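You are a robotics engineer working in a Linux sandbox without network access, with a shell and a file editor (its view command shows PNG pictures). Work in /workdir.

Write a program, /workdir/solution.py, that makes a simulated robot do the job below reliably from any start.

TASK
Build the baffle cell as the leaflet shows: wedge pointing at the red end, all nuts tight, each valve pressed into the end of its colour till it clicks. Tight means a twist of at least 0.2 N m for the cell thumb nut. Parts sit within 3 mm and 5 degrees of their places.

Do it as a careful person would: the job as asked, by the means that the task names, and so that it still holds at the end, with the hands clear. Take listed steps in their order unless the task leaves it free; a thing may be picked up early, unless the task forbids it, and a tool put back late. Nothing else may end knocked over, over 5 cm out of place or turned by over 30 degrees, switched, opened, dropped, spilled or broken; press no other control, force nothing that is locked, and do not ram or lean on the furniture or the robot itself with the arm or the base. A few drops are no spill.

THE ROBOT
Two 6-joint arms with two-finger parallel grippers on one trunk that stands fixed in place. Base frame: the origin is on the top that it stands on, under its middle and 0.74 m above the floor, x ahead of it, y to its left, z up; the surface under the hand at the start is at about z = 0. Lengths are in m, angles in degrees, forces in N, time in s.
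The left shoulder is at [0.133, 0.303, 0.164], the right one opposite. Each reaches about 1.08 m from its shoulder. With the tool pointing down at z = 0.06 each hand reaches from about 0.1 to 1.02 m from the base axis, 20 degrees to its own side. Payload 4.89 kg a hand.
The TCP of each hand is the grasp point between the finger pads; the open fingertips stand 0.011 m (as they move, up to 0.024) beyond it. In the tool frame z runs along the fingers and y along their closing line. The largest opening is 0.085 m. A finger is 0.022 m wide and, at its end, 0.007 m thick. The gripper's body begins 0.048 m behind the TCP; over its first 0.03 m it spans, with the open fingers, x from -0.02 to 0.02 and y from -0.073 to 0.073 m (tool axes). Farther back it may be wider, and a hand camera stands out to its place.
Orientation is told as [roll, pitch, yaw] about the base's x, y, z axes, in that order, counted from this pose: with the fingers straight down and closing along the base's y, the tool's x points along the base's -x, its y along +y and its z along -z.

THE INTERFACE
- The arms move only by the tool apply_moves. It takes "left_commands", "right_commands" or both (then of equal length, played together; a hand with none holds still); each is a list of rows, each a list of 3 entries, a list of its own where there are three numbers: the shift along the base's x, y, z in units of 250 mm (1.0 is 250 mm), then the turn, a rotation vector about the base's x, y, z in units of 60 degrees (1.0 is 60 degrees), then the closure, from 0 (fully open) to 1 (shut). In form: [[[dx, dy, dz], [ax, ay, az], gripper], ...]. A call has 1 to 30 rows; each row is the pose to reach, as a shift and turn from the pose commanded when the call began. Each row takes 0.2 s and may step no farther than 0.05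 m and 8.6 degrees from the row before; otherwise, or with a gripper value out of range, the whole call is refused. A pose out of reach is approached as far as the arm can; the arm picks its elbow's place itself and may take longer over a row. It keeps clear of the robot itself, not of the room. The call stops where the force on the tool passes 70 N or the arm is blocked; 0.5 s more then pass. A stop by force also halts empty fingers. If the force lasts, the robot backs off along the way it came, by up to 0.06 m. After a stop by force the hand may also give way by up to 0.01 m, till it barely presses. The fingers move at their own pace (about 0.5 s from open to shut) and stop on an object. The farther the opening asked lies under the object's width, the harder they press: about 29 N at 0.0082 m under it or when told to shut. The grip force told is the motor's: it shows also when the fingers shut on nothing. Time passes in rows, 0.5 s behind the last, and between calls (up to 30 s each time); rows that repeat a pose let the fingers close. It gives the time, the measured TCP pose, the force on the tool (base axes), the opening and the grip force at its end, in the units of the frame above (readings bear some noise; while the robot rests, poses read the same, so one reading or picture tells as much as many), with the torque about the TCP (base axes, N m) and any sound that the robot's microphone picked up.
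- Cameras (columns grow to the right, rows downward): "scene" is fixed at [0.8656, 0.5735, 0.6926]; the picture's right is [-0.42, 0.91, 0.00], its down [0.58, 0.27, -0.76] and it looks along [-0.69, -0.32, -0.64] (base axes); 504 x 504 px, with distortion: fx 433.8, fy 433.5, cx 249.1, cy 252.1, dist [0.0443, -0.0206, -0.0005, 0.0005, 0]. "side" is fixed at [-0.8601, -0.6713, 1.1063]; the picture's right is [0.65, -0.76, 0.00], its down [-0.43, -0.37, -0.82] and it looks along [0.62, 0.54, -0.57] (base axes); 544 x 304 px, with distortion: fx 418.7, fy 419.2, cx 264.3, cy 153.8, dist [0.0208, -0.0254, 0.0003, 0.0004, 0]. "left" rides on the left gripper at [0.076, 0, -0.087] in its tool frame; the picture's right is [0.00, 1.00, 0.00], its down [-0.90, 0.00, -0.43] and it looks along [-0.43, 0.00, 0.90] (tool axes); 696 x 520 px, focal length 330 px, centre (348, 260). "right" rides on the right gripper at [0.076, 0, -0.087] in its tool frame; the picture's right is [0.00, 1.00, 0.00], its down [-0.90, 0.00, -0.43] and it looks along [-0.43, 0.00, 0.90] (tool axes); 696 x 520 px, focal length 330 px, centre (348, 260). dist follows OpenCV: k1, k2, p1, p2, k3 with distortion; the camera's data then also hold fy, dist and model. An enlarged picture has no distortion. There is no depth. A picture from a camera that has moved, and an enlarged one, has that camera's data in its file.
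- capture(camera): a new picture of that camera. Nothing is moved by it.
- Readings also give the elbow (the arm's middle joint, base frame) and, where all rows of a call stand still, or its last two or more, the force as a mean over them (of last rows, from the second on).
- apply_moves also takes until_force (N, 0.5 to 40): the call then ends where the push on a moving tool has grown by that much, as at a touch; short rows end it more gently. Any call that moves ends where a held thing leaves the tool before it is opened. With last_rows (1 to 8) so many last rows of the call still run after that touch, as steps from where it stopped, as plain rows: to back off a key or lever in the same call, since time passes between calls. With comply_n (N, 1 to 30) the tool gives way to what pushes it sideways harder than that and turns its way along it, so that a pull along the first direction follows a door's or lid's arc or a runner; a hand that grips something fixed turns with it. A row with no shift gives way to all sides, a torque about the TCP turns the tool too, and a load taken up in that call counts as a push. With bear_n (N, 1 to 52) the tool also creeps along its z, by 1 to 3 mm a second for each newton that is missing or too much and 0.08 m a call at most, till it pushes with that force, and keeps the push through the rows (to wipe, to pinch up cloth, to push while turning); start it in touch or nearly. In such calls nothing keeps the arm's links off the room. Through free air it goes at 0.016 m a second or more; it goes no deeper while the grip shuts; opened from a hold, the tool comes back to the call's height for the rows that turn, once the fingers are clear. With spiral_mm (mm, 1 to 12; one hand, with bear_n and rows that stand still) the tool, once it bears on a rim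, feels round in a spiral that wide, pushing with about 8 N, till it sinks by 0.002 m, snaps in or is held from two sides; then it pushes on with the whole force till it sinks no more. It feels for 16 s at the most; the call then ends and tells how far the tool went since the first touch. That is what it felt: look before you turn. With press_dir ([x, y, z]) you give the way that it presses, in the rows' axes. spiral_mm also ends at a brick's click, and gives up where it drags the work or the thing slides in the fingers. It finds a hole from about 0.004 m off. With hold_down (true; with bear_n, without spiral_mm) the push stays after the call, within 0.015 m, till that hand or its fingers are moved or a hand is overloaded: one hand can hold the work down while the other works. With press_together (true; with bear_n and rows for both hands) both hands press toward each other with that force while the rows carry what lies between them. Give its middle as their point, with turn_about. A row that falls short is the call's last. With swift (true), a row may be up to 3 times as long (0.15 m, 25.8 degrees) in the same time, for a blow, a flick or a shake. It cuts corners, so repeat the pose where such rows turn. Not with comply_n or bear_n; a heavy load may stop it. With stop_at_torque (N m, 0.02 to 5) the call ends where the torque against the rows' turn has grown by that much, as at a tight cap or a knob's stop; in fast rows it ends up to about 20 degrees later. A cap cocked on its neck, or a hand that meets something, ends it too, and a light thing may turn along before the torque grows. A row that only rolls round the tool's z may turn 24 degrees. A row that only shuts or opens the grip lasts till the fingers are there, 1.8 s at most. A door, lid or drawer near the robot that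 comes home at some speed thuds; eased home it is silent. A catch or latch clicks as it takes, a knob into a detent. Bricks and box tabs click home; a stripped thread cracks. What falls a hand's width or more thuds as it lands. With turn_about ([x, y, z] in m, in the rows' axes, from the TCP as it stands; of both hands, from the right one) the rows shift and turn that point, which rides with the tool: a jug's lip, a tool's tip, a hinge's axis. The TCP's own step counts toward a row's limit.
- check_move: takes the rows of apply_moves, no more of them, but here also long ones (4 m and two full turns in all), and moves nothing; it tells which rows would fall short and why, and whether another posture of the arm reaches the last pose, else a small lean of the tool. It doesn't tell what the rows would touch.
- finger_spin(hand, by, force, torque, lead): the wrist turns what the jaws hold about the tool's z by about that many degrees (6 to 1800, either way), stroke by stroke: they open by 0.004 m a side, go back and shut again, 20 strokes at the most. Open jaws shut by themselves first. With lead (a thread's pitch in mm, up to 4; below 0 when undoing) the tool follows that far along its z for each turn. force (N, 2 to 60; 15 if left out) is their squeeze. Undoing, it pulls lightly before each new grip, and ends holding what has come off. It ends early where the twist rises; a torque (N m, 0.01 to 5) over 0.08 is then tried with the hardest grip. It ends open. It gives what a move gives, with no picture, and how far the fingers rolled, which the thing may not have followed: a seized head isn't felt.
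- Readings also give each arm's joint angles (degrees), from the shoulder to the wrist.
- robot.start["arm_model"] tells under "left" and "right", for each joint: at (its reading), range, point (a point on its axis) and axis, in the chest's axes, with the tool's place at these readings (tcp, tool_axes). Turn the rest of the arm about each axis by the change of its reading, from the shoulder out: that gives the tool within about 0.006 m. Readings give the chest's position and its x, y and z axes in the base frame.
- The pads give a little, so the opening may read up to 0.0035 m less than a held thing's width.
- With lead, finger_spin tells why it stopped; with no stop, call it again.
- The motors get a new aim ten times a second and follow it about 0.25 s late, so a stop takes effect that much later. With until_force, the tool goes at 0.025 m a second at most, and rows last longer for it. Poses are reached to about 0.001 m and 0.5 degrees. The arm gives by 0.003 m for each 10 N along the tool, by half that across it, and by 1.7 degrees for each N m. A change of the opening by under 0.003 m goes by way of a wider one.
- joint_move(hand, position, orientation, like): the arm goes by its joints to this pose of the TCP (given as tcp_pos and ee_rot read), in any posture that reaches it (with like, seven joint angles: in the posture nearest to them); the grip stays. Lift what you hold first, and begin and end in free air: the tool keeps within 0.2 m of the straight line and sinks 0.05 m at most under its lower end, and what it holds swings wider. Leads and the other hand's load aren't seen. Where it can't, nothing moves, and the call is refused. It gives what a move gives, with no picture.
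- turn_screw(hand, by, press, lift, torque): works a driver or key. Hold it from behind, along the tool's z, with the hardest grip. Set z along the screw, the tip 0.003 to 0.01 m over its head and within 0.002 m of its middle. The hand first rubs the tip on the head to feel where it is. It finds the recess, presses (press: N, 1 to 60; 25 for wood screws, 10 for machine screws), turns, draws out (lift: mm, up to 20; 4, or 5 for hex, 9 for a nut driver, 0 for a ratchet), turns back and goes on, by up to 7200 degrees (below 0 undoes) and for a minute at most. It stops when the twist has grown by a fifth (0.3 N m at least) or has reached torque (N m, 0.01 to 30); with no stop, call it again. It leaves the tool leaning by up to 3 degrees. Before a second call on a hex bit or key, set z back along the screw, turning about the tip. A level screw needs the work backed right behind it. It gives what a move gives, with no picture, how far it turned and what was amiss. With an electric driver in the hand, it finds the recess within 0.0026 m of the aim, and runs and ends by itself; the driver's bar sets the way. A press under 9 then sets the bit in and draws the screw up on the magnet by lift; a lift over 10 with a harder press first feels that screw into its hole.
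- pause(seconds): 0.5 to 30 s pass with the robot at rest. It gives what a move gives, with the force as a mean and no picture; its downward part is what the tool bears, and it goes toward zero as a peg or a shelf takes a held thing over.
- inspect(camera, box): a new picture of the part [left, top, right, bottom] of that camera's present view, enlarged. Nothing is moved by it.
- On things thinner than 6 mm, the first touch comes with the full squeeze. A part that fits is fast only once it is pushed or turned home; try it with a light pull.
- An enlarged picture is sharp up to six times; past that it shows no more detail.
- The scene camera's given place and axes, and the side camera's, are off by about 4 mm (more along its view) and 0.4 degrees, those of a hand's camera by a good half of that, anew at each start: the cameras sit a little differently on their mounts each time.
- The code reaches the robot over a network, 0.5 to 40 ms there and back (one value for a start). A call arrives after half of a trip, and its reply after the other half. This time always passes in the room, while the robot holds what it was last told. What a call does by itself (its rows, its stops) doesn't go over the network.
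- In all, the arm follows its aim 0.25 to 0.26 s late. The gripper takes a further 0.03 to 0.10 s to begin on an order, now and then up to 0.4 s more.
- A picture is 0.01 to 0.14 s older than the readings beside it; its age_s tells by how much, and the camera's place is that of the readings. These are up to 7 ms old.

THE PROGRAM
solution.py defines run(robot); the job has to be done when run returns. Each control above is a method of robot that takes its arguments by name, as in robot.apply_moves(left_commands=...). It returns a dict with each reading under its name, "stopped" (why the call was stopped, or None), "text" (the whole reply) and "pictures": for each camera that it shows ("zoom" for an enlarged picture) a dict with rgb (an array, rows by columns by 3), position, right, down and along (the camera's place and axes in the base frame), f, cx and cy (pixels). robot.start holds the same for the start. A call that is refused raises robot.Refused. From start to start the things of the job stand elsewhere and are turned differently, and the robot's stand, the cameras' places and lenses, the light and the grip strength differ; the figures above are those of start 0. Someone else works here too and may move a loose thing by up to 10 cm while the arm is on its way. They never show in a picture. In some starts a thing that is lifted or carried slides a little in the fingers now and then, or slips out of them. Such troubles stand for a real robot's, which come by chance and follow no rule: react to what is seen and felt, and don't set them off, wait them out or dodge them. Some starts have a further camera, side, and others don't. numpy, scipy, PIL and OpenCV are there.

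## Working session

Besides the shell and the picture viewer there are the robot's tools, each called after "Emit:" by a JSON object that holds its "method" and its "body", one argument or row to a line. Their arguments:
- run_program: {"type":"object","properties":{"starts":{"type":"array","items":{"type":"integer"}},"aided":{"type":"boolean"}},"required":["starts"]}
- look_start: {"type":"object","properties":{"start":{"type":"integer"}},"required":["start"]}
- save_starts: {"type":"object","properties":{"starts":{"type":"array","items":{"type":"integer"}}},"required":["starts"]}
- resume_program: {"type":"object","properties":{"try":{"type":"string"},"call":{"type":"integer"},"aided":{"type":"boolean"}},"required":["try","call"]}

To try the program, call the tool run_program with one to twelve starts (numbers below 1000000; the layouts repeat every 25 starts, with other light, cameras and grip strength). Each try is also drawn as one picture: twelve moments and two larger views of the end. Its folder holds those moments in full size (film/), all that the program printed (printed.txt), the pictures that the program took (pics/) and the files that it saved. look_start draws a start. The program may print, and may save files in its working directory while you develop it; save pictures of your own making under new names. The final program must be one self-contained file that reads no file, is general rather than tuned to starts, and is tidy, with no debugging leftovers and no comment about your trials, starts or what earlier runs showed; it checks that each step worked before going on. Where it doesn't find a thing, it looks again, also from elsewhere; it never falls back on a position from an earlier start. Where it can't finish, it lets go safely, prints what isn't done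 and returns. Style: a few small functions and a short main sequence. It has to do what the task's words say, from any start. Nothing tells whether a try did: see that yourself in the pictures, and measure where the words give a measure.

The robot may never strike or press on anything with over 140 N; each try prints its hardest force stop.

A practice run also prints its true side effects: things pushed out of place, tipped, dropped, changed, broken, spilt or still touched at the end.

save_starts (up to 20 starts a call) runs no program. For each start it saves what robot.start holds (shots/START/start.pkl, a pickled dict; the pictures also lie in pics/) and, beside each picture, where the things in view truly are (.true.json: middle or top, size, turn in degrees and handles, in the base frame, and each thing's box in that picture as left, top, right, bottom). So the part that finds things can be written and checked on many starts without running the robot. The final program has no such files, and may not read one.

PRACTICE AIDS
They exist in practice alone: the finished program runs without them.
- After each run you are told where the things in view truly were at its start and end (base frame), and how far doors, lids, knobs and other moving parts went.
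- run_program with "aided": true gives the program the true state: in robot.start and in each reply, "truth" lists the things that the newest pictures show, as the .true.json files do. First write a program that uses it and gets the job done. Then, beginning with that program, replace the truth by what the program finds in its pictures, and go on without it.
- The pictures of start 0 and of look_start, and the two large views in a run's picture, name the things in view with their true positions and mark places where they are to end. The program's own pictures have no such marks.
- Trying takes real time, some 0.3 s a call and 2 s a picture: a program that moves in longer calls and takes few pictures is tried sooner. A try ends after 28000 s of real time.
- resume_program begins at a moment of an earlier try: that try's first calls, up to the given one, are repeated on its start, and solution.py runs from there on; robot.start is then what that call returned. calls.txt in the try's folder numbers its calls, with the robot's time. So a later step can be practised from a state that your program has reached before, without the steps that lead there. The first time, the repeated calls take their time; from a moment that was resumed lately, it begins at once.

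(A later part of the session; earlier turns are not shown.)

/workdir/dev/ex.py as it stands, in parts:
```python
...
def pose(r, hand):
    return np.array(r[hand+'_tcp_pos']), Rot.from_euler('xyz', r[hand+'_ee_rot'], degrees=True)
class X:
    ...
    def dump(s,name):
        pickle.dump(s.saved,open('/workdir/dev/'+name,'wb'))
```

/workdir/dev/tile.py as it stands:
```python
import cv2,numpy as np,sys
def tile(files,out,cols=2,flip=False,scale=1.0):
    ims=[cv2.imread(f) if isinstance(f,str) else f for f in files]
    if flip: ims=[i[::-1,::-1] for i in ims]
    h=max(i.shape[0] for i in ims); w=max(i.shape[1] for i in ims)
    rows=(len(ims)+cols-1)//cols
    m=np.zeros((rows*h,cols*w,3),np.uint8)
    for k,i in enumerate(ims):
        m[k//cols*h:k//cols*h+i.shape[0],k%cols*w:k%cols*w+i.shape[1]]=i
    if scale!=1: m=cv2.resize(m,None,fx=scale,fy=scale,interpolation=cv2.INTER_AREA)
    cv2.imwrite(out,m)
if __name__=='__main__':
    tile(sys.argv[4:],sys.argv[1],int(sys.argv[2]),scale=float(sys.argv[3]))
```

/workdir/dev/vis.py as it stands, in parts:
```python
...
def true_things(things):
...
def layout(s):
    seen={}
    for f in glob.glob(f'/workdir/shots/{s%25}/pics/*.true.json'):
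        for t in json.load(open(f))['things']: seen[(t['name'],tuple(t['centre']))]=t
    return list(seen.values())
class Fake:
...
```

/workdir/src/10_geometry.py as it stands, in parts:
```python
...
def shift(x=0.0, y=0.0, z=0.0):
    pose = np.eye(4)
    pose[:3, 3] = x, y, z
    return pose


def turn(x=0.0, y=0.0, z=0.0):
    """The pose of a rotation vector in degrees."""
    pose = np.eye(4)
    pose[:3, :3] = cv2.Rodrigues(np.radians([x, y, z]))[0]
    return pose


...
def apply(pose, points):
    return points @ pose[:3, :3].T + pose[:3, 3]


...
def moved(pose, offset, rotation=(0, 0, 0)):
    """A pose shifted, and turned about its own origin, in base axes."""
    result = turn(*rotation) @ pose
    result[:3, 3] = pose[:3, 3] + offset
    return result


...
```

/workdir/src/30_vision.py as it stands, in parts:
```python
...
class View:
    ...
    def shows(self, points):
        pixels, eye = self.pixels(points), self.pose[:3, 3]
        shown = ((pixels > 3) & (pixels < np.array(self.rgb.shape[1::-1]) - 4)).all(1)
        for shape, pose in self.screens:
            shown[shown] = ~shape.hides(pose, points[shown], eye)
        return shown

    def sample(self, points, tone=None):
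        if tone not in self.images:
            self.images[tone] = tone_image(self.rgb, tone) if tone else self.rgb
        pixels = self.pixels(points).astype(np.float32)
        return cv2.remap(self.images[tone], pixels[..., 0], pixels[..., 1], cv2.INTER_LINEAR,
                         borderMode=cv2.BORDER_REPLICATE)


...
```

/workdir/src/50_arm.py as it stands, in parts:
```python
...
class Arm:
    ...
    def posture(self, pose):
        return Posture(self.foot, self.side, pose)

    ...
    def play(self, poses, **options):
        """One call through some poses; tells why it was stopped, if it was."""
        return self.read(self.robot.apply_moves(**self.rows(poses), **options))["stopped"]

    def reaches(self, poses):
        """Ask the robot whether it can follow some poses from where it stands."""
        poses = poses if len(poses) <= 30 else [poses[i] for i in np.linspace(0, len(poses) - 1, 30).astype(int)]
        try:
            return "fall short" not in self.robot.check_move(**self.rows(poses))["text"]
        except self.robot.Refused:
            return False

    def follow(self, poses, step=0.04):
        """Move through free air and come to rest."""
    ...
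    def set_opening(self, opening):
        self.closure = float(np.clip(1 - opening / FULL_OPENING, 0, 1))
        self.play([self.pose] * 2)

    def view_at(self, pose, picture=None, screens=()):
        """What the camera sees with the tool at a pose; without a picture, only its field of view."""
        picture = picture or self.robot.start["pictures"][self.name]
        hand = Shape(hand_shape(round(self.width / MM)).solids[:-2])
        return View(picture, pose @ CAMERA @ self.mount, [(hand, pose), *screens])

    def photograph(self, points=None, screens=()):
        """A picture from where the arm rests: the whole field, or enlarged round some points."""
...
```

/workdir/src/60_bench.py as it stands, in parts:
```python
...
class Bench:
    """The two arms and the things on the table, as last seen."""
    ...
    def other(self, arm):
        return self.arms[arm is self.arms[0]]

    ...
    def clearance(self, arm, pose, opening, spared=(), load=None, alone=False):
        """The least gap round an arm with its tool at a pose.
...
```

Emit:
{"method": "run_program", "body": {
  "starts": [100,101,104,106,107,108,111,113,118,120,122,123]
}}

```text
start 100: the program ran to its end; ended at 57 s after 27 calls; force stops 0; side effects: none; picture: runs/010_start100/film.png
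truly, at the start (base frame, m): baffle cell base middle [0.309, 0.298, 0.026], turned -91.0 degrees; yellow wedge baffle middle [0.088, 0.097, 0.005], turned 162.0 degrees; green diamond baffle middle [0.128, 0.189, 0.005], turned 12.0 degrees; orange bar baffle middle [0.03, 0.122, 0.005], turned 52.0 degrees; black spacer strip middle [0.194, 0.406, 0.005], turned -97.0 degrees; black spacer strip middle [0.203, 0.574, 0.005], turned 11.0 degrees; clear cell window middle [0.411, 0.589, 0.015], turned -82.0 degrees; cell thumb nut middle [0.189, 0.165, 0.008], turned -82.0 degrees; cell thumb nut middle [0.369, 0.124, 0.008], turned -74.0 degrees; cell thumb nut middle [0.182, -0.085, 0.008], turned 137.0 degrees; cell thumb nut middle [0.25, 0.014, 0.008], turned -106.0 degrees; red cell valve middle [0.419, 0.259, 0.029], turned -87.0 degrees; blue cell valve middle [0.424, 0.404, 0.037], turned -92.0 degrees; leaflet middle [0.601, 0.201, 0.133], turned -95.0 degrees; baffle logbook middle [0.595, 0.68, 0.007], turned -86.0 degrees; fitting stand middle [0.418, 0.374, 0.01], turned -92.0 degrees
truly, at the end (base frame, m): baffle cell base middle [0.309, 0.298, 0.026], turned -91.0 degrees; yellow wedge baffle middle [0.088, 0.097, 0.005], turned 162.0 degrees; green diamond baffle middle [0.128, 0.189, 0.005], turned 12.0 degrees; orange bar baffle middle [0.03, 0.122, 0.005], turned 52.0 degrees; black spacer strip middle [0.194, 0.406, 0.005], turned -97.0 degrees; black spacer strip middle [0.203, 0.574, 0.005], turned 11.0 degrees; clear cell window middle [0.411, 0.589, 0.015], turned -82.0 degrees; cell thumb nut middle [0.189, 0.165, 0.008], turned -82.0 degrees; cell thumb nut middle [0.369, 0.124, 0.008], turned -74.0 degrees; cell thumb nut middle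 [0.182, -0.085, 0.008], turned 137.0 degrees; cell thumb nut middle [0.25, 0.014, 0.008], turned -106.0 degrees; red cell valve middle [0.419, 0.259, 0.029], turned -87.0 degrees; blue cell valve middle [0.424, 0.404, 0.037], turned -92.0 degrees; leaflet middle [0.601, 0.201, 0.133], turned -95.0 degrees
5 6 56.9

start 101: the program ran to its end; ended at 56 s after 27 calls; force stops 0; side effects: none; picture: runs/010_start101/film.png
truly, at the start (base frame, m): baffle cell base middle [0.237, 0.294, 0.026], turned 89.0 degrees; yellow wedge baffle middle [0.372, -0.057, 0.005], turned -162.0 degrees; green diamond baffle middle [0.215, 0.107, 0.005], turned 164.0 degrees; orange bar baffle middle [0.257, 0.018, 0.005], turned -61.0 degrees; black spacer strip middle [0.118, 0.616, 0.005], turned -91.0 degrees; black spacer strip middle [0.251, 0.569, 0.005], turned -70.0 degrees; clear cell window middle [0.371, 0.612, 0.015], turned -90.0 degrees; cell thumb nut middle [0.434, 0.305, 0.008], turned 176.0 degrees; cell thumb nut middle [0.477, 0.123, 0.008], turned -41.0 degrees; cell thumb nut middle [0.168, 0.047, 0.008], turned 24.0 degrees; cell thumb nut middle [0.275, 0.094, 0.008], turned -107.0 degrees; red cell valve middle [0.364, 0.299, 0.029], turned -86.0 degrees; blue cell valve middle [0.443, 0.324, 0.013], turned 46.0 degrees; leaflet middle [0.616, 0.31, 0.133], turned -89.0 degrees; fitting stand middle [0.411, 0.394, 0.01], turned -120.0 degrees; baffle logbook middle [0.595, 0.68, 0.007], turned -86.0 degrees
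truly, at the end (base frame, m): baffle cell base middle [0.237, 0.294, 0.026], turned 89.0 degrees; yellow wedge baffle middle [0.372, -0.057, 0.005], turned -162.0 degrees; green diamond baffle middle [0.215, 0.107, 0.005], turned 164.0 degrees; orange bar baffle middle [0.257, 0.018, 0.005], turned -61.0 degrees; black spacer strip middle [0.118, 0.616, 0.005], turned -91.0 degrees; black spacer strip middle [0.251, 0.569, 0.005], turned -70.0 degrees; clear cell window middle [0.371, 0.612, 0.015], turned -90.0 degrees; cell thumb nut middle [0.434, 0.305, 0.008], turned 176.0 degrees; cell thumb nut middle [0.477, 0.123, 0.008], turned -41.0 degrees; cell thumb nut middle [0.168, 0.047, 0.008], turned 24.0 degrees; cell thumb nut middle [0.275, 0.094, 0.008], turned -107.0 degrees; red cell valve middle [0.364, 0.299, 0.029], turned -86.0 degrees; blue cell valve middle [0.443, 0.324, 0.013], turned 46.0 degrees
19 6 56.0

start 104: the program ran to its end; ended at 52 s after 25 calls; force stops 0; side effects: none; picture: runs/010_start104/film.png
truly, at the start (base frame, m): baffle cell base middle [0.264, 0.031, 0.026], turned -98.0 degrees; yellow wedge baffle middle [0.207, -0.317, 0.005], turned -104.0 degrees; green diamond baffle middle [0.143, -0.184, 0.005], turned -99.0 degrees; orange bar baffle middle [0.261, -0.247, 0.005], turned -18.0 degrees; black spacer strip middle [0.059, 0.197, 0.005], turned -117.0 degrees; black spacer strip middle [0.27, 0.309, 0.005], turned 95.0 degrees; clear cell window middle [0.392, 0.341, 0.015], turned 98.0 degrees; cell thumb nut middle [0.418, -0.126, 0.008], turned 73.0 degrees; cell thumb nut middle [0.347, -0.232, 0.008], turned -92.0 degrees; cell thumb nut middle [0.237, -0.4, 0.008], turned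 86.0 degrees; cell thumb nut middle [0.506, -0.331, 0.008], turned 0.0 degrees; red cell valve middle [0.468, -0.046, 0.029], turned -180.0 degrees; blue cell valve middle [0.444, 0.174, 0.029], turned 84.0 degrees; leaflet middle [0.616, -0.027, 0.133], turned -89.0 degrees; baffle logbook middle [0.595, 0.38, 0.007], turned -86.0 degrees; fitting stand middle [0.425, 0.07, 0.01], turned -90.0 degrees
truly, at the end (base frame, m): baffle cell base middle [0.264, 0.031, 0.026], turned -98.0 degrees; yellow wedge baffle middle [0.207, -0.317, 0.005], turned -104.0 degrees; green diamond baffle middle [0.143, -0.184, 0.005], turned -99.0 degrees; orange bar baffle middle [0.261, -0.247, 0.005], turned -18.0 degrees; black spacer strip middle [0.059, 0.197, 0.005], turned -117.0 degrees; black spacer strip middle [0.27, 0.309, 0.005], turned 95.0 degrees; clear cell window middle [0.392, 0.341, 0.015], turned 98.0 degrees; cell thumb nut middle [0.418, -0.126, 0.008], turned 73.0 degrees; cell thumb nut middle [0.347, -0.232, 0.008], turned -92.0 degrees; cell thumb nut middle [0.237, -0.4, 0.008], turned 86.0 degrees; cell thumb nut middle [0.506, -0.331, 0.008], turned 0.0 degrees; red cell valve middle [0.468, -0.046, 0.029], turned -180.0 degrees; blue cell valve middle [0.444, 0.174, 0.029], turned 84.0 degrees; fitting stand middle [0.425, 0.07, 0.01], turned -90.0 degrees; leaflet middle [0.616, -0.027, 0.133], turned -89.0 degrees
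13 6 51.7

start 106: the program ran to its end; ended at 54 s after 26 calls; force stops 0; side effects: none; picture: runs/010_start106/film.png
truly, at the start (base frame, m): baffle cell base middle [0.301, 0.103, 0.026], turned -91.0 degrees; yellow wedge baffle middle [0.317, -0.26, 0.005], turned -108.0 degrees; green diamond baffle middle [0.204, -0.013, 0.005], turned -169.0 degrees; orange bar baffle middle [0.275, -0.161, 0.005], turned -43.0 degrees; black spacer strip middle [0.099, 0.227, 0.005], turned 110.0 degrees; black spacer strip middle [0.281, 0.366, 0.005], turned -103.0 degrees; clear cell window middle [0.415, 0.37, 0.015], turned -88.0 degrees; cell thumb nut middle [0.225, -0.076, 0.008], turned -172.0 degrees; cell thumb nut middle [0.39, -0.103, 0.008], turned 40.0 degrees; cell thumb nut middle [0.293, -0.096, 0.008], turned 26.0 degrees; cell thumb nut middle [0.47, -0.102, 0.008], turned -86.0 degrees; red cell valve middle [0.462, -0.012, 0.029], turned 26.0 degrees; blue cell valve middle [0.376, 0.179, 0.011], turned 165.0 degrees; baffle logbook middle [0.595, 0.48, 0.007], turned -86.0 degrees; leaflet middle [0.605, 0.079, 0.133], turned -89.0 degrees; fitting stand middle [0.413, 0.16, 0.01], turned -90.0 degrees
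truly, at the end (base frame, m): baffle cell base middle [0.301, 0.103, 0.026], turned -91.0 degrees; yellow wedge baffle middle [0.317, -0.26, 0.005], turned -108.0 degrees; green diamond baffle middle [0.204, -0.013, 0.005], turned -169.0 degrees; orange bar baffle middle [0.275, -0.161, 0.005], turned -43.0 degrees; black spacer strip middle [0.099, 0.227, 0.005], turned 110.0 degrees; black spacer strip middle [0.281, 0.366, 0.005], turned -103.0 degrees; clear cell window middle [0.415, 0.37, 0.015], turned -88.0 degrees; cell thumb nut middle [0.225, -0.076, 0.008], turned -172.0 degrees; cell thumb nut middle [0.39, -0.103, 0.008], turned 40.0 degrees; cell thumb nut middle [0.293, -0.096, 0.008], turned 26.0 degrees; cell thumb nut middle [0.47, -0.102, 0.008], turned -86.0 degrees; red cell valve middle [0.462, -0.012, 0.029], turned 26.0 degrees; blue cell valve middle [0.376, 0.179, 0.011], turned 165.0 degrees; fitting stand middle [0.413, 0.16, 0.01], turned -90.0 degrees; leaflet middle [0.605, 0.079, 0.133], turned -89.0 degrees
24 6 53.8

start 107: the program ran to its end; ended at 57 s after 27 calls; force stops 0; side effects: none; picture: runs/010_start107/film.png
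truly, at the start (base frame, m): baffle cell base middle [0.305, 0.118, 0.026], turned -89.0 degrees; yellow wedge baffle middle [0.114, -0.059, 0.005], turned 11.0 degrees; green diamond baffle middle [0.29, -0.06, 0.005], turned -16.0 degrees; orange bar baffle middle [0.169, -0.102, 0.005], turned 146.0 degrees; black spacer strip middle [0.136, 0.19, 0.005], turned -64.0 degrees; black spacer strip middle [0.278, 0.38, 0.005], turned -104.0 degrees; clear cell window middle [0.413, 0.4, 0.015], turned -86.0 degrees; cell thumb nut middle [0.297, -0.116, 0.008], turned -68.0 degrees; cell thumb nut middle [0.457, 0.027, 0.008], turned 91.0 degrees; cell thumb nut middle [0.375, -0.098, 0.008], turned -79.0 degrees; cell thumb nut middle [0.3, -0.233, 0.008], turned -112.0 degrees; red cell valve middle [0.389, 0.082, 0.01], turned -31.0 degrees; blue cell valve middle [0.413, 0.241, 0.029], turned -135.0 degrees; leaflet middle [0.615, 0.091, 0.133], turned -91.0 degrees; baffle logbook middle [0.595, 0.48, 0.007], turned -86.0 degrees; fitting stand middle [0.419, 0.144, 0.01], turned -64.0 degrees
truly, at the end (base frame, m): baffle cell base middle [0.305, 0.118, 0.026], turned -89.0 degrees; yellow wedge baffle middle [0.114, -0.059, 0.005], turned 11.0 degrees; green diamond baffle middle [0.29, -0.06, 0.005], turned -16.0 degrees; orange bar baffle middle [0.169, -0.102, 0.005], turned 146.0 degrees; black spacer strip middle [0.136, 0.19, 0.005], turned -64.0 degrees; black spacer strip middle [0.278, 0.38, 0.005], turned -104.0 degrees; clear cell window middle [0.413, 0.4, 0.015], turned -86.0 degrees; cell thumb nut middle [0.297, -0.116, 0.008], turned -68.0 degrees; cell thumb nut middle [0.457, 0.027, 0.008], turned 91.0 degrees; cell thumb nut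 middle [0.375, -0.098, 0.008], turned -79.0 degrees; cell thumb nut middle [0.3, -0.233, 0.008], turned -112.0 degrees; red cell valve middle [0.389, 0.082, 0.01], turned -31.0 degrees; blue cell valve middle [0.413, 0.241, 0.029], turned -135.0 degrees; fitting stand middle [0.419, 0.144, 0.01], turned -64.0 degrees; leaflet middle [0.615, 0.091, 0.133], turned -91.0 degrees
16 6 56.5

start 108: the program ran to its end; ended at 57 s after 27 calls; force stops 0; side effects: none; picture: runs/010_start108/film.png
truly, at the start (base frame, m): baffle cell base middle [0.316, 0.292, 0.026], turned -92.0 degrees; yellow wedge baffle middle [0.088, -0.01, 0.005], turned 124.0 degrees; green diamond baffle middle [0.193, 0.113, 0.005], turned -85.0 degrees; orange bar baffle middle [0.129, 0.168, 0.005], turned -129.0 degrees; black spacer strip middle [0.175, 0.415, 0.005], turned 95.0 degrees; black spacer strip middle [0.187, 0.623, 0.005], turned 30.0 degrees; clear cell window middle [0.398, 0.559, 0.015], turned -79.0 degrees; cell thumb nut middle [0.311, 0.046, 0.008], turned -126.0 degrees; cell thumb nut middle [0.404, 0.062, 0.008], turned -78.0 degrees; cell thumb nut middle [0.331, -0.065, 0.008], turned -101.0 degrees; cell thumb nut middle [0.438, 0.002, 0.008], turned -36.0 degrees; red cell valve middle [0.411, 0.267, 0.029], turned 162.0 degrees; blue cell valve middle [0.485, 0.394, 0.029], turned -2.0 degrees; baffle logbook middle [0.595, 0.68, 0.007], turned -86.0 degrees; leaflet middle [0.61, 0.315, 0.133], turned -90.0 degrees; fitting stand middle [0.425, 0.37, 0.01], turned -90.0 degrees
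truly, at the end (base frame, m): baffle cell base middle [0.316, 0.292, 0.026], turned -92.0 degrees; yellow wedge baffle middle [0.088, -0.01, 0.005], turned 124.0 degrees; green diamond baffle middle [0.193, 0.113, 0.005], turned -85.0 degrees; orange bar baffle middle [0.129, 0.168, 0.005], turned -129.0 degrees; black spacer strip middle [0.175, 0.415, 0.005], turned 95.0 degrees; black spacer strip middle [0.187, 0.623, 0.005], turned 30.0 degrees; clear cell window middle [0.398, 0.559, 0.015], turned -79.0 degrees; cell thumb nut middle [0.311, 0.046, 0.008], turned -126.0 degrees; cell thumb nut middle [0.404, 0.062, 0.008], turned -78.0 degrees; cell thumb nut middle [0.331, -0.065, 0.008], turned -101.0 degrees; cell thumb nut middle [0.438, 0.002, 0.008], turned -36.0 degrees; red cell valve middle [0.411, 0.267, 0.029], turned 162.0 degrees; blue cell valve middle [0.485, 0.394, 0.029], turned -2.0 degrees
2 6 57.0

start 111: the program ran to its end; ended at 51 s after 25 calls; force stops 0; side effects: none; picture: runs/010_start111/film.png
truly, at the start (base frame, m): baffle cell base middle [0.19, -0.043, 0.026], turned -131.0 degrees; yellow wedge baffle middle [0.359, -0.374, 0.005], turned -179.0 degrees; green diamond baffle middle [0.133, -0.256, 0.005], turned -170.0 degrees; orange bar baffle middle [0.261, -0.329, 0.005], turned -96.0 degrees; black spacer strip middle [0.182, 0.231, 0.005], turned 148.0 degrees; black spacer strip middle [0.3, 0.275, 0.005], turned -90.0 degrees; clear cell window middle [0.385, 0.312, 0.015], turned -84.0 degrees; cell thumb nut middle [0.297, -0.279, 0.008], turned 4.0 degrees; cell thumb nut middle [0.414, -0.193, 0.008], turned -70.0 degrees; cell thumb nut middle [0.348, -0.246, 0.008],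 turned 178.0 degrees; cell thumb nut middle [0.369, -0.308, 0.008], turned -10.0 degrees; red cell valve middle [0.382, 0.09, 0.029], turned 163.0 degrees; blue cell valve middle [0.419, -0.016, 0.037], turned -107.0 degrees; leaflet middle [0.618, 0.023, 0.133], turned -92.0 degrees; fitting stand middle [0.406, -0.043, 0.01], turned -107.0 degrees; baffle logbook middle [0.595, 0.38, 0.007], turned -86.0 degrees
truly, at the end (base frame, m): baffle cell base middle [0.19, -0.043, 0.026], turned -131.0 degrees; yellow wedge baffle middle [0.359, -0.374, 0.005], turned -179.0 degrees; green diamond baffle middle [0.133, -0.256, 0.005], turned -170.0 degrees; orange bar baffle middle [0.261, -0.329, 0.005], turned -96.0 degrees; black spacer strip middle [0.182, 0.231, 0.005], turned 148.0 degrees; black spacer strip middle [0.3, 0.275, 0.005], turned -90.0 degrees; clear cell window middle [0.385, 0.312, 0.015], turned -84.0 degrees; cell thumb nut middle [0.297, -0.279, 0.008], turned 4.0 degrees; cell thumb nut middle [0.414, -0.193, 0.008], turned -70.0 degrees; cell thumb nut middle [0.348, -0.246, 0.008], turned 178.0 degrees; cell thumb nut middle [0.369, -0.308, 0.008], turned -10.0 degrees; red cell valve middle [0.382, 0.09, 0.029], turned 163.0 degrees; blue cell valve middle [0.419, -0.016, 0.037], turned -107.0 degrees; fitting stand middle [0.406, -0.043, 0.01], turned -107.0 degrees; leaflet middle [0.618, 0.023, 0.133], turned -92.0 degrees
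13 6 51.0

start 113: the program ran to its end; ended at 53 s after 25 calls; force stops 0; side effects: none; picture: runs/010_start113/film.png
truly, at the start (base frame, m): baffle cell base middle [0.213, -0.022, 0.026], turned -171.0 degrees; yellow wedge baffle middle [0.21, -0.303, 0.005], turned 10.0 degrees; green diamond baffle middle [0.314, -0.233, 0.005], turned -102.0 degrees; orange bar baffle middle [0.328, -0.132, 0.005], turned 173.0 degrees; black spacer strip middle [0.113, 0.148, 0.005], turned -1.0 degrees; black spacer strip middle [0.416, 0.257, 0.005], turned -102.0 degrees; clear cell window middle [0.26, 0.313, 0.015], turned 70.0 degrees; cell thumb nut middle [0.415, -0.151, 0.008], turned 134.0 degrees; cell thumb nut middle [0.382, -0.272, 0.008], turned -81.0 degrees; cell thumb nut middle [0.422, -0.339, 0.008], turned -29.0 degrees; cell thumb nut middle [0.353, -0.404, 0.008], turned -120.0 degrees; red cell valve middle [0.47, 0.026, 0.029], turned 55.0 degrees; blue cell valve middle [0.457, 0.095, 0.037], turned -102.0 degrees; leaflet middle [0.603, 0.02, 0.133], turned -91.0 degrees; baffle logbook middle [0.595, 0.38, 0.007], turned -86.0 degrees; fitting stand middle [0.446, 0.067, 0.01], turned -102.0 degrees
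truly, at the end (base frame, m): baffle cell base middle [0.213, -0.022, 0.026], turned -171.0 degrees; yellow wedge baffle middle [0.21, -0.303, 0.005], turned 10.0 degrees; green diamond baffle middle [0.314, -0.233, 0.005], turned -102.0 degrees; orange bar baffle middle [0.328, -0.132, 0.005], turned 173.0 degrees; black spacer strip middle [0.113, 0.148, 0.005], turned -1.0 degrees; black spacer strip middle [0.416, 0.257, 0.005], turned -102.0 degrees; clear cell window middle [0.26, 0.313, 0.015], turned 70.0 degrees; cell thumb nut middle [0.415, -0.151, 0.008], turned 134.0 degrees; cell thumb nut middle [0.382, -0.272, 0.008], turned -81.0 degrees; cell thumb nut middle [0.422, -0.339, 0.008], turned -29.0 degrees; cell thumb nut middle [0.353, -0.404, 0.008], turned -120.0 degrees; red cell valve middle [0.47, 0.026, 0.029], turned 55.0 degrees; blue cell valve middle [0.457, 0.095, 0.037], turned -102.0 degrees; fitting stand middle [0.446, 0.067, 0.01], turned -102.0 degrees; leaflet middle [0.603, 0.02, 0.133], turned -91.0 degrees
4 6 52.6

start 118: the program ran to its end; ended at 55 s after 26 calls; force stops 0; side effects: none; picture: runs/010_start118/film.png
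truly, at the start (base frame, m): baffle cell base middle [0.305, 0.1, 0.026], turned -90.0 degrees; yellow wedge baffle middle [0.307, -0.284, 0.005], turned -94.0 degrees; green diamond baffle middle [0.176, -0.083, 0.005], turned 102.0 degrees; orange bar baffle middle [0.159, -0.183, 0.005], turned -58.0 degrees; black spacer strip middle [0.276, 0.359, 0.005], turned 64.0 degrees; black spacer strip middle [0.055, 0.252, 0.005], turned -80.0 degrees; clear cell window middle [0.418, 0.341, 0.015], turned -87.0 degrees; cell thumb nut middle [0.316, -0.097, 0.008], turned -175.0 degrees; cell thumb nut middle [0.411, -0.113, 0.008], turned -30.0 degrees; cell thumb nut middle [0.228, -0.134, 0.008], turned 25.0 degrees; cell thumb nut middle [0.486, -0.172, 0.008], turned 123.0 degrees; red cell valve middle [0.411, 0.01, 0.029], turned 128.0 degrees; blue cell valve middle [0.478, 0.162, 0.029], turned 107.0 degrees; baffle logbook middle [0.595, 0.48, 0.007], turned -86.0 degrees; leaflet middle [0.614, 0.113, 0.133], turned -92.0 degrees
truly, at the end (base frame, m): baffle cell base middle [0.305, 0.1, 0.026], turned -90.0 degrees; yellow wedge baffle middle [0.307, -0.284, 0.005], turned -94.0 degrees; green diamond baffle middle [0.176, -0.083, 0.005], turned 102.0 degrees; orange bar baffle middle [0.159, -0.183, 0.005], turned -58.0 degrees; black spacer strip middle [0.276, 0.359, 0.005], turned 64.0 degrees; black spacer strip middle [0.055, 0.252, 0.005], turned -80.0 degrees; clear cell window middle [0.418, 0.341, 0.015], turned -87.0 degrees; cell thumb nut middle [0.316, -0.097, 0.008], turned -175.0 degrees; cell thumb nut middle [0.411, -0.113, 0.008], turned -30.0 degrees; cell thumb nut middle [0.228, -0.134, 0.008], turned 25.0 degrees; cell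 thumb nut middle [0.486, -0.172, 0.008], turned 123.0 degrees; red cell valve middle [0.411, 0.01, 0.029], turned 128.0 degrees; blue cell valve middle [0.478, 0.162, 0.029], turned 107.0 degrees; fitting stand middle [0.425, 0.17, 0.01], turned -90.0 degrees; leaflet middle [0.614, 0.113, 0.133], turned -92.0 degrees
16 6 54.9

start 120: the program ran to its end; ended at 59 s after 27 calls; force stops 0; side effects: none; picture: runs/010_start120/film.png
truly, at the start (base frame, m): baffle cell base middle [0.267, 0.345, 0.026], turned 94.0 degrees; yellow wedge baffle middle [0.114, 0.142, 0.005], turned 169.0 degrees; green diamond baffle middle [0.104, 0.237, 0.005], turned -84.0 degrees; orange bar baffle middle [0.25, 0.085, 0.005], turned -106.0 degrees; black spacer strip middle [0.241, 0.623, 0.005], turned 79.0 degrees; black spacer strip middle [0.125, 0.578, 0.005], turned 82.0 degrees; clear cell window middle [0.419, 0.608, 0.015], turned -93.0 degrees; cell thumb nut middle [0.248, 0.144, 0.008], turned -93.0 degrees; cell thumb nut middle [0.316, 0.154, 0.008], turned -39.0 degrees; cell thumb nut middle [0.332, 0.09, 0.008], turned -46.0 degrees; cell thumb nut middle [0.313, 0.015, 0.008], turned 38.0 degrees; red cell valve middle [0.411, 0.219, 0.029], turned 126.0 degrees; blue cell valve middle [0.36, 0.419, 0.029], turned -85.0 degrees; leaflet middle [0.615, 0.368, 0.133], turned -90.0 degrees; baffle logbook middle [0.595, 0.68, 0.007], turned -86.0 degrees; fitting stand middle [0.425, 0.37, 0.01], turned -90.0 degrees
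truly, at the end (base frame, m): baffle cell base middle [0.267, 0.345, 0.026], turned 94.0 degrees; yellow wedge baffle middle [0.114, 0.142, 0.005], turned 169.0 degrees; green diamond baffle middle [0.104, 0.237, 0.005], turned -84.0 degrees; orange bar baffle middle [0.25, 0.085, 0.005], turned -106.0 degrees; black spacer strip middle [0.241, 0.623, 0.005], turned 79.0 degrees; black spacer strip middle [0.125, 0.578, 0.005], turned 82.0 degrees; clear cell window middle [0.419, 0.608, 0.015], turned -93.0 degrees; cell thumb nut middle [0.248, 0.144, 0.008], turned -93.0 degrees; cell thumb nut middle [0.316, 0.154, 0.008], turned -39.0 degrees; cell thumb nut middle [0.332, 0.09, 0.008], turned -46.0 degrees; cell thumb nut middle [0.313, 0.015, 0.008], turned 38.0 degrees; red cell valve middle [0.411, 0.219, 0.029], turned 126.0 degrees; blue cell valve middle [0.36, 0.419, 0.029], turned -85.0 degrees
2 6 59.3

start 122: the program ran to its end; ended at 53 s after 26 calls; force stops 0; side effects: none; picture: runs/010_start122/film.png
truly, at the start (base frame, m): baffle cell base middle [0.354, -0.007, 0.026], turned -179.0 degrees; yellow wedge baffle middle [0.108, -0.252, 0.005], turned 142.0 degrees; green diamond baffle middle [0.09, -0.009, 0.005], turned 126.0 degrees; orange bar baffle middle [0.204, -0.154, 0.005], turned 47.0 degrees; black spacer strip middle [0.191, 0.162, 0.005], turned -84.0 degrees; black spacer strip middle [0.21, 0.374, 0.005], turned -67.0 degrees; clear cell window middle [0.423, 0.394, 0.015], turned -88.0 degrees; cell thumb nut middle [0.145, -0.098, 0.008], turned 82.0 degrees; cell thumb nut middle [0.397, -0.147, 0.008], turned -180.0 degrees; cell thumb nut middle [0.235, -0.21, 0.008], turned -167.0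 degrees; cell thumb nut middle [0.325, -0.208, 0.008], turned -90.0 degrees; red cell valve middle [0.361, 0.248, 0.029], turned 36.0 degrees; blue cell valve middle [0.362, 0.117, 0.029], turned -98.0 degrees; baffle logbook middle [0.595, 0.48, 0.007], turned -86.0 degrees; leaflet middle [0.612, 0.076, 0.133], turned -91.0 degrees
truly, at the end (base frame, m): baffle cell base middle [0.354, -0.007, 0.026], turned -179.0 degrees; yellow wedge baffle middle [0.108, -0.252, 0.005], turned 142.0 degrees; green diamond baffle middle [0.09, -0.009, 0.005], turned 126.0 degrees; orange bar baffle middle [0.204, -0.154, 0.005], turned 47.0 degrees; black spacer strip middle [0.191, 0.162, 0.005], turned -84.0 degrees; black spacer strip middle [0.21, 0.374, 0.005], turned -67.0 degrees; clear cell window middle [0.423, 0.394, 0.015], turned -88.0 degrees; cell thumb nut middle [0.145, -0.098, 0.008], turned 82.0 degrees; cell thumb nut middle [0.397, -0.147, 0.008], turned -180.0 degrees; cell thumb nut middle [0.235, -0.21, 0.008], turned -167.0 degrees; cell thumb nut middle [0.325, -0.208, 0.008], turned -90.0 degrees; red cell valve middle [0.361, 0.248, 0.029], turned 36.0 degrees; blue cell valve middle [0.362, 0.117, 0.029], turned -98.0 degrees; fitting stand middle [0.383, 0.143, 0.01], turned -64.0 degrees; leaflet middle [0.612, 0.076, 0.133], turned -91.0 degrees
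12 6 53.3

start 123: the program ran to its end; ended at 55 s after 27 calls; force stops 0; side effects: none; picture: runs/010_start123/film.png
truly, at the start (base frame, m): baffle cell base middle [0.29, 0.102, 0.026], turned -70.0 degrees; yellow wedge baffle middle [0.248, -0.283, 0.005], turned 99.0 degrees; green diamond baffle middle [0.085, -0.061, 0.005], turned 11.0 degrees; orange bar baffle middle [0.15, -0.026, 0.005], turned -173.0 degrees; black spacer strip middle [0.173, 0.411, 0.005], turned 77.0 degrees; black spacer strip middle [0.265, 0.422, 0.005], turned -92.0 degrees; clear cell window middle [0.407, 0.382, 0.015], turned -93.0 degrees; cell thumb nut middle [0.244, -0.101, 0.008], turned -84.0 degrees; cell thumb nut middle [0.256, -0.194, 0.008], turned 117.0 degrees; cell thumb nut middle [0.324, -0.118, 0.008], turned -135.0 degrees; cell thumb nut middle [0.385, -0.245, 0.008], turned 108.0 degrees; red cell valve middle [0.445, -0.024, 0.029], turned 77.0 degrees; blue cell valve middle [0.474, 0.181, 0.029], turned 34.0 degrees; leaflet middle [0.618, 0.135, 0.133], turned -89.0 degrees; baffle logbook middle [0.595, 0.48, 0.007], turned -86.0 degrees; fitting stand middle [0.425, 0.17, 0.01], turned -90.0 degrees
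truly, at the end (base frame, m): baffle cell base middle [0.29, 0.102, 0.026], turned -70.0 degrees; yellow wedge baffle middle [0.248, -0.283, 0.005], turned 99.0 degrees; green diamond baffle middle [0.085, -0.061, 0.005], turned 11.0 degrees; orange bar baffle middle [0.15, -0.026, 0.005], turned -173.0 degrees; black spacer strip middle [0.173, 0.411, 0.005], turned 77.0 degrees; black spacer strip middle [0.265, 0.422, 0.005], turned -92.0 degrees; clear cell window middle [0.407, 0.382, 0.015], turned -93.0 degrees; cell thumb nut middle [0.244, -0.101, 0.008], turned -84.0 degrees; cell thumb nut middle [0.256, -0.194, 0.008], turned 117.0 degrees; cell thumb nut middle [0.324, -0.118, 0.008], turned -135.0 degrees; cell thumb nut middle [0.385, -0.245, 0.008], turned 108.0 degrees; red cell valve middle [0.445, -0.024, 0.029], turned 77.0 degrees; blue cell valve middle [0.474, 0.181, 0.029], turned 34.0 degrees; fitting stand middle [0.425, 0.17, 0.01], turned -90.0 degrees; leaflet middle [0.618, 0.135, 0.133], turned -89.0 degrees
24 6 55.3
```

```bash
cd /workdir; ls runs/010_start100/pics runs/010_start100; ls dev/sv; python3 - <<'E'
import pickle,glob,cv2,numpy as np,os
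R={}
for d in glob.glob('runs/010_start*'):
    f=[x for x in sorted(glob.glob(d+'/pics/*right.png'))][1]
    R[int(d.split('start')[1])]=cv2.imread(f)[:,:,::-1]
for f in glob.glob('dev/sv/*_*.pkl'):
    o=pickle.load(open(f,'rb'))
    s=min(R,key=lambda k:np.abs(R[k].astype(int)-o[0]['pic']['rgb']).mean())
    os.rename(f,f'dev/sv/{s}.pkl')
print(sorted(os.listdir('dev/sv')))
import sys; sys.path.insert(0,'dev')
from tile import tile
o=pickle.load(open('dev/sv/108.pkl','rb'))
tile([x['pic']['rgb'][:,:,::-1] for x in o],'dev/a.png',3,scale=0.85)
E
```

```text
runs/010_start100:
calls.txt
film
film.png
pics
printed.txt
solution.py

runs/010_start100/pics:
000_left.json
000_left.png
000_right.json
000_right.png
000_scene.json
000_scene.png
000_side.json
000_side.png
011_right.json
011_right.png
015_right.json
015_right.png
018_right.json
018_right.png
026_left.json
026_left.png
030_left.json
030_left.png
033_left.json
033_left.png
12_1797951879.pkl
13_1797951850.pkl
13_1797951897.pkl
16_1797951883.pkl
16_1797951904.pkl
19_1797951879.pkl
24_1797951857.pkl
24_1797951899.pkl
2_1797951856.pkl
2_1797951860.pkl
4_1797951874.pkl
5_1797951906.pkl
['100.pkl', '101.pkl', '104.pkl', '106.pkl', '107.pkl', '108.pkl', '111.pkl', '113.pkl', '118.pkl', '120.pkl', '122.pkl', '123.pkl']
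```

View /workdir/dev/a.png

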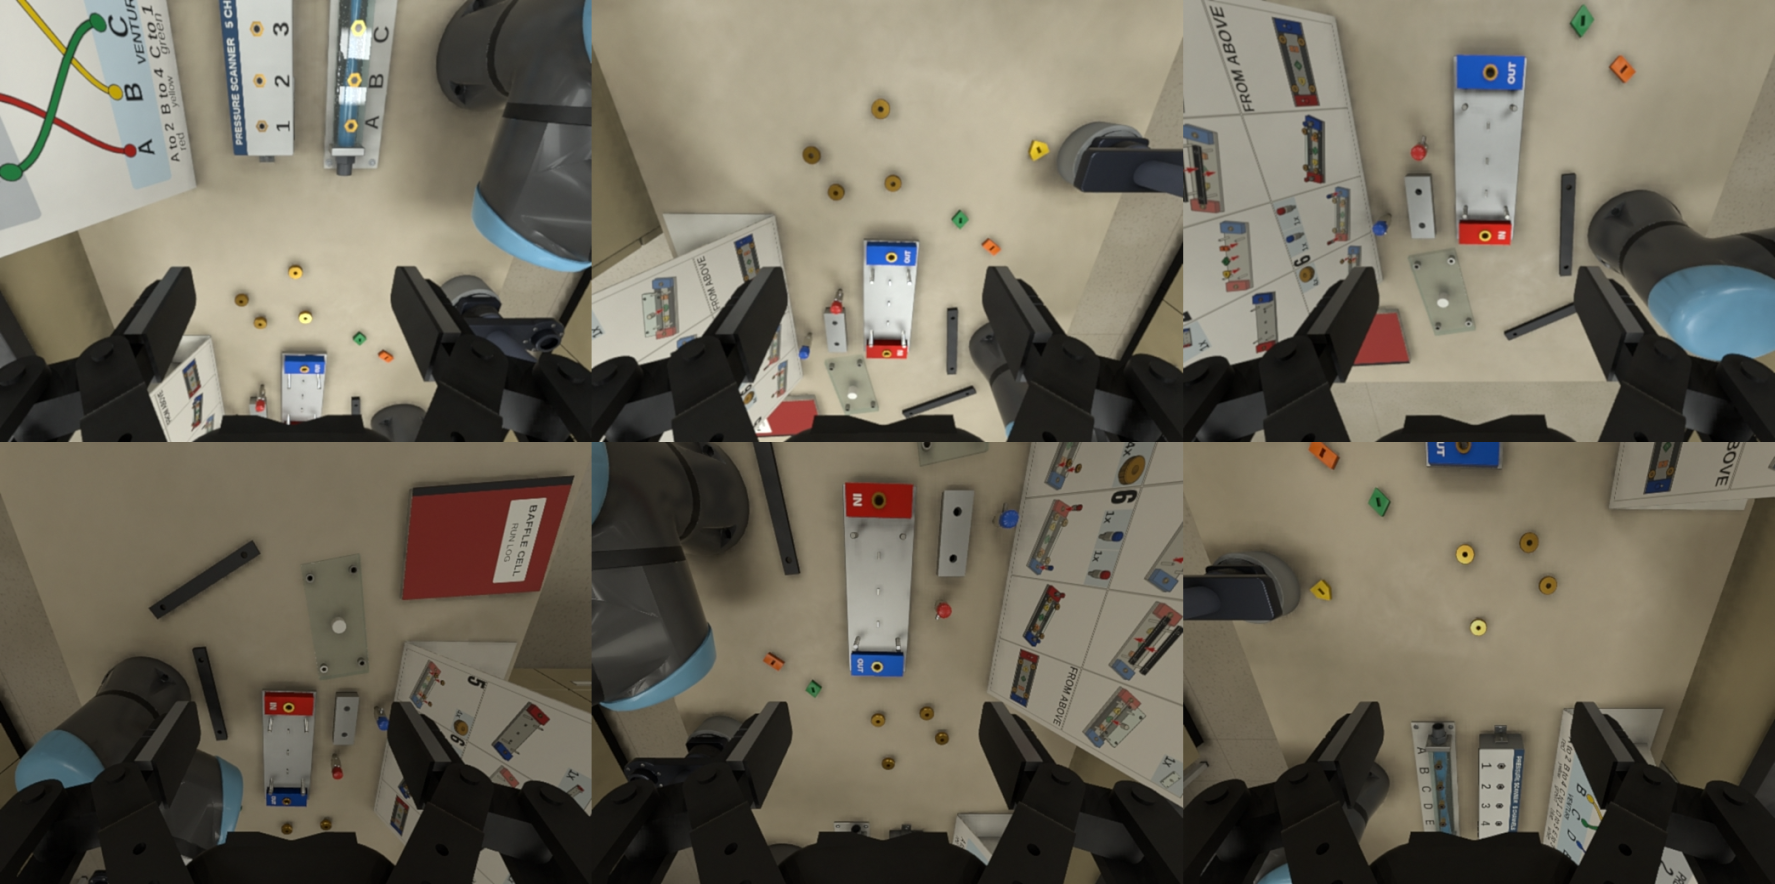

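```bash
cd /workdir/dev; cat >> vis.py <<'E'
def survey_views(s):
    b=Bench(Fake(s%25)); V=[]
    for o in pickle.load(open(f'/workdir/dev/sv/{s}.pkl','rb')):
        arm=b.arms[o['name']=='right']; idle=b.other(arm); arm.pose=o['pose']; idle.pose=o['other']; arm.width=o['width']
        V.append(arm.view_at(arm.pose,o['pic'],[(a.posture(a.pose),np.eye(4)) for a in b.arms]+[(TRUNK,np.eye(4))]))
    return b,V
SV=sorted(int(os.path.basename(f)[:-4]) for f in glob.glob('/workdir/dev/sv/*.pkl'))
E
cat > t4.py <<'E'
from vis import *
import collections
C=collections.defaultdict(list); ims=[]
X,Y=np.meshgrid(np.arange(-.05,.7,.003),np.arange(-.55,.8,.003),indexing='ij'); G=np.stack([X,Y,0*X+.007],-1)
for s in SV:
    b,V=survey_views(s); T=true_things(layout(s)); acc=0; W=0
    for v in V:
        ok=v.shows(G[::3,::3].reshape(-1,3)).reshape(G[::3,::3].shape[:2]); ok=cv2.resize(ok.astype(np.uint8),G.shape[1::-1],interpolation=cv2.INTER_NEAREST)>0
        rgb=v.sample(G); tab=np.median(rgb[ok&(X<.5)&(X>.05)],0)
        w=ok*((v.pose[2,3]/np.linalg.norm(G-v.pose[:3,3],axis=-1))**6)
        acc=acc+rgb/tab*w[...,None]; W=W+w
        C['table'].append(tab)
        for t in T:
            off={CELL:[(-.12,.02,.031),(.12,.02,.031),(0,.02,.013)],STRIP:[(0,0,.01)],WINDOW:[(.04,0,.004),(0,0,.03)],RED_VALVE:[(0,0,.056)],BLUE_VALVE:[(0,0,.056)],STAND:[(0,0,.02)],NUT:[(.009,0,.015)],LEAFLET:[(.01,0,.018)]}.get(t.kind,[(0,.007,.01)])
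            if t.true['tilt']>5: continue
            for i,o in enumerate(off):
                p=apply(t.pose,np.array([o]))
                if v.shows(p)[0] and np.linalg.norm((p[0]-v.pose[:3,3])[:2])<.35: C[t.kind.name+str(i)].append(v.sample(p[None])[0,0]/tab)
    ims.append(np.clip(acc/(W[...,None]+1e-9)*130,0,255).astype(np.uint8)[::-1,::-1,::-1])
for k,c in C.items():
    c=np.array(c); m=c.mean(1); n=c/m[:,None]
    print(k.ljust(16),len(c),'bright',np.percentile(m,[3,50,97]),'r-g',np.percentile(n[:,0]-n[:,1],[3,50,97]),'g-b',np.percentile(n[:,1]-n[:,2],[3,50,97]))
tile(ims,'a.png',4)
E
python3 t4.py
```

```text
table            72 bright [121.717 151.109 177.338] r-g [0.014 0.084 0.199] g-b [0.112 0.161 0.254]
thumb nut0       122 bright [0.417 0.681 1.364] r-g [-0.078  0.211  0.295] g-b [0.246 0.596 0.711]
cell base1       30 bright [0.421 0.672 0.871] r-g [-0.577 -0.546 -0.506] g-b [-1.231 -1.168 -1.106]
wedge baffle0    21 bright [0.71  0.912 1.035] r-g [0.108 0.13  0.157] g-b [0.7   0.857 1.033]
cell base0       35 bright [0.408 0.548 0.684] r-g [1.432 1.635 1.836] g-b [0.056 0.087 0.126]
cell base2       33 bright [1.112 1.213 1.418] r-g [-0.087 -0.063 -0.058] g-b [-0.14  -0.122 -0.107]
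diamond baffle0  30 bright [0.423 0.561 0.728] r-g [-0.981 -0.812 -0.561] g-b [0.293 0.438 0.564]
bar baffle0      31 bright [0.52  0.768 0.914] r-g [0.58  0.68  0.837] g-b [0.276 0.374 0.49 ]
spacer strip0    54 bright [0.226 0.388 0.455] r-g [-0.073 -0.056 -0.042] g-b [-0.154 -0.133 -0.119]
red valve0       25 bright [0.525 0.596 0.746] r-g [0.863 1.182 1.319] g-b [-0.059 -0.014  0.008]
blue valve0      30 bright [0.604 0.717 0.834] r-g [-0.39  -0.325 -0.259] g-b [-1.023 -0.926 -0.76 ]
fitting stand0   39 bright [0.921 1.003 1.208] r-g [-0.065 -0.059 -0.052] g-b [-0.129 -0.115 -0.096]
leaflet0         29 bright [0.821 0.998 1.112] r-g [-0.036 -0.029 -0.02 ] g-b [-0.078 -0.062 -0.037]
window0          24 bright [0.903 0.97  1.054] r-g [-0.05  -0.042 -0.033] g-b [-0.013  0.001  0.016]
window1          24 bright [1.389 1.447 1.503] r-g [-0.113 -0.05  -0.039] g-b [-0.134 -0.096 -0.087]
```

View /workdir/dev/a.png

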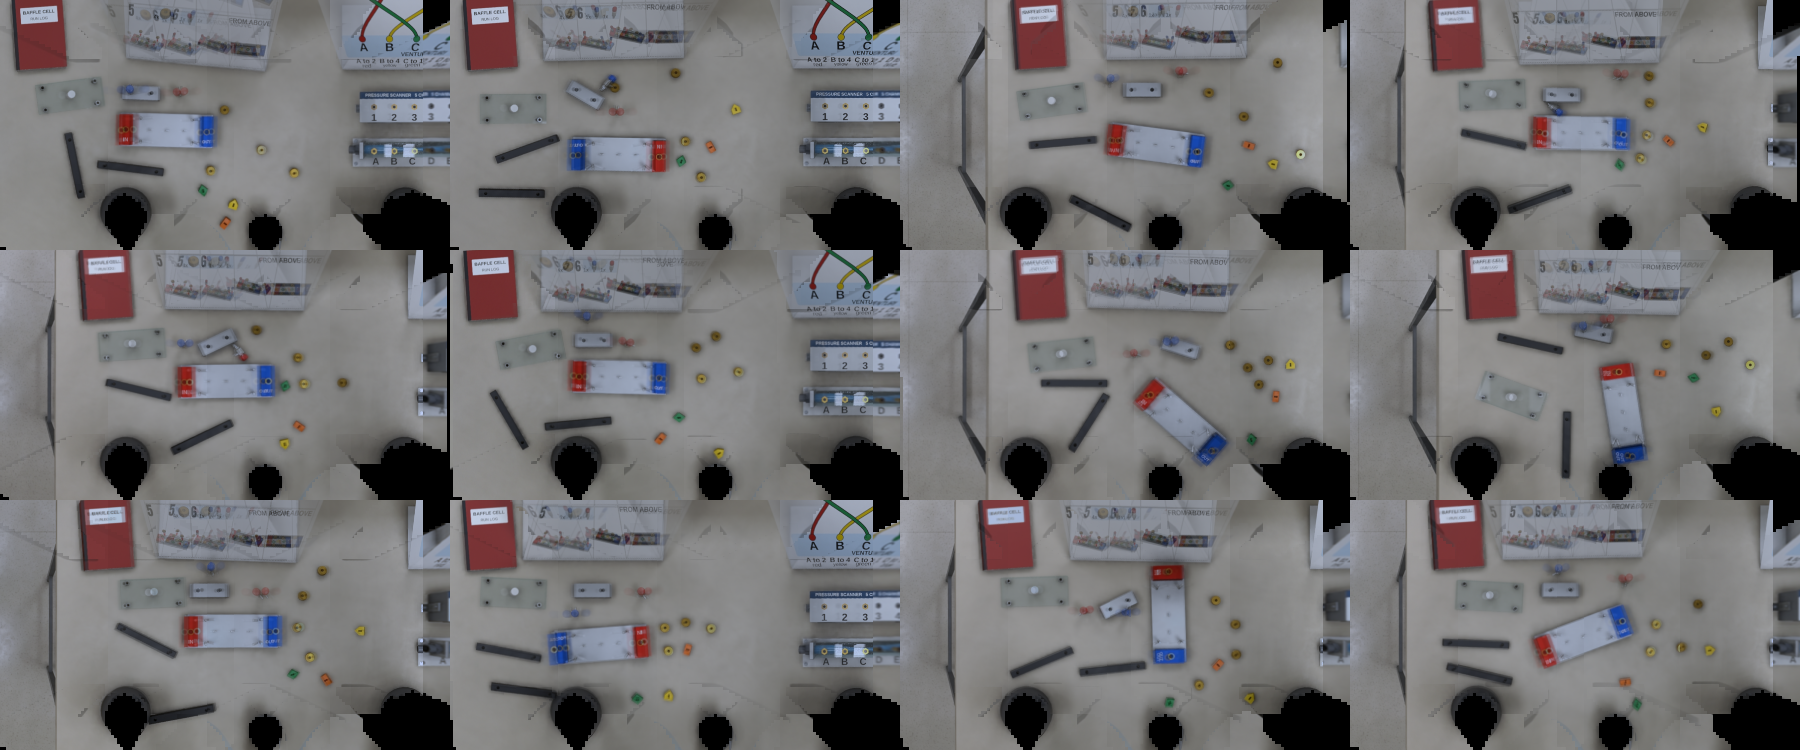

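```bash
cd /workdir; cat > solution.py <<'E'
import sys,pickle,time
sys.path.insert(0,'/workdir/dev')
from vis import *
def run(robot):
    b=Bench(robot); out=[]
    L,R=b.arms
    for arm in b.arms: arm.follow([moved(arm.pose,UP*(0.38-arm.pose[2,3]))])
    L.follow([shift(0.4,0.3,0.45)@turn(z=-90)@DOWN])
    # right camera looks horizontally toward +y
    goal=shift(0.4,0.08,0.52)@turn(z=90)@turn(y=-64.5)@DOWN
    print(R.reaches([goal]),(goal@CAMERA)[:3].round(2))
    R.follow([goal])
    for w in (0.085,0.044,0.034,0.022):
        L.set_opening(w); L.play([L.pose]*4)
        own=L.photograph()
        v=R.photograph(apply(L.pose,np.array([[0,-.09,.035],[0,.09,-.12]])))
        out.append(dict(pic=v.picture,pose=L.pose,width=L.width,own=own.picture))
    L.follow([shift(0.4,0.3,0.45)@DOWN])
    own=L.photograph()
    v=R.photograph(apply(L.pose,np.array([[.12,0,.035],[-.09,0,-.16]])))
    out.append(dict(pic=v.picture,pose=L.pose,width=L.width,own=own.picture))
    pickle.dump(out,open('/workdir/dev/hand.pkl','wb'))
E
cd dev; python3 - <<'E'
from vis import *
b=Bench(Fake(4)); L,R=b.arms
L.pose=shift(0.4,0.3,0.45)@turn(z=-90)@DOWN
goal=shift(0.4,0.08,0.52)@turn(z=90)@turn(y=-64.5)@DOWN
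print((goal@CAMERA)[:3], R.posture(goal).possible, R.posture(goal).roll, R.posture(goal).balls[::6], b.clearance(R,goal,.085))
E
```

```text
[[-1.    -0.     0.     0.4  ]
 [ 0.     0.     1.    -0.031]
 [-0.     1.    -0.     0.489]] True -46.85733025863074 [[ 0.06  -0.42   0.033]
 [ 0.06  -0.42   0.164]
 [ 0.008 -0.292  0.164]
 [-0.037 -0.311  0.586]
 [ 0.014 -0.439  0.586]
 [ 0.377 -0.292  0.562]
 [ 0.327 -0.168  0.562]
 [ 0.4   -0.138  0.624]] 0.09809999999999999
```

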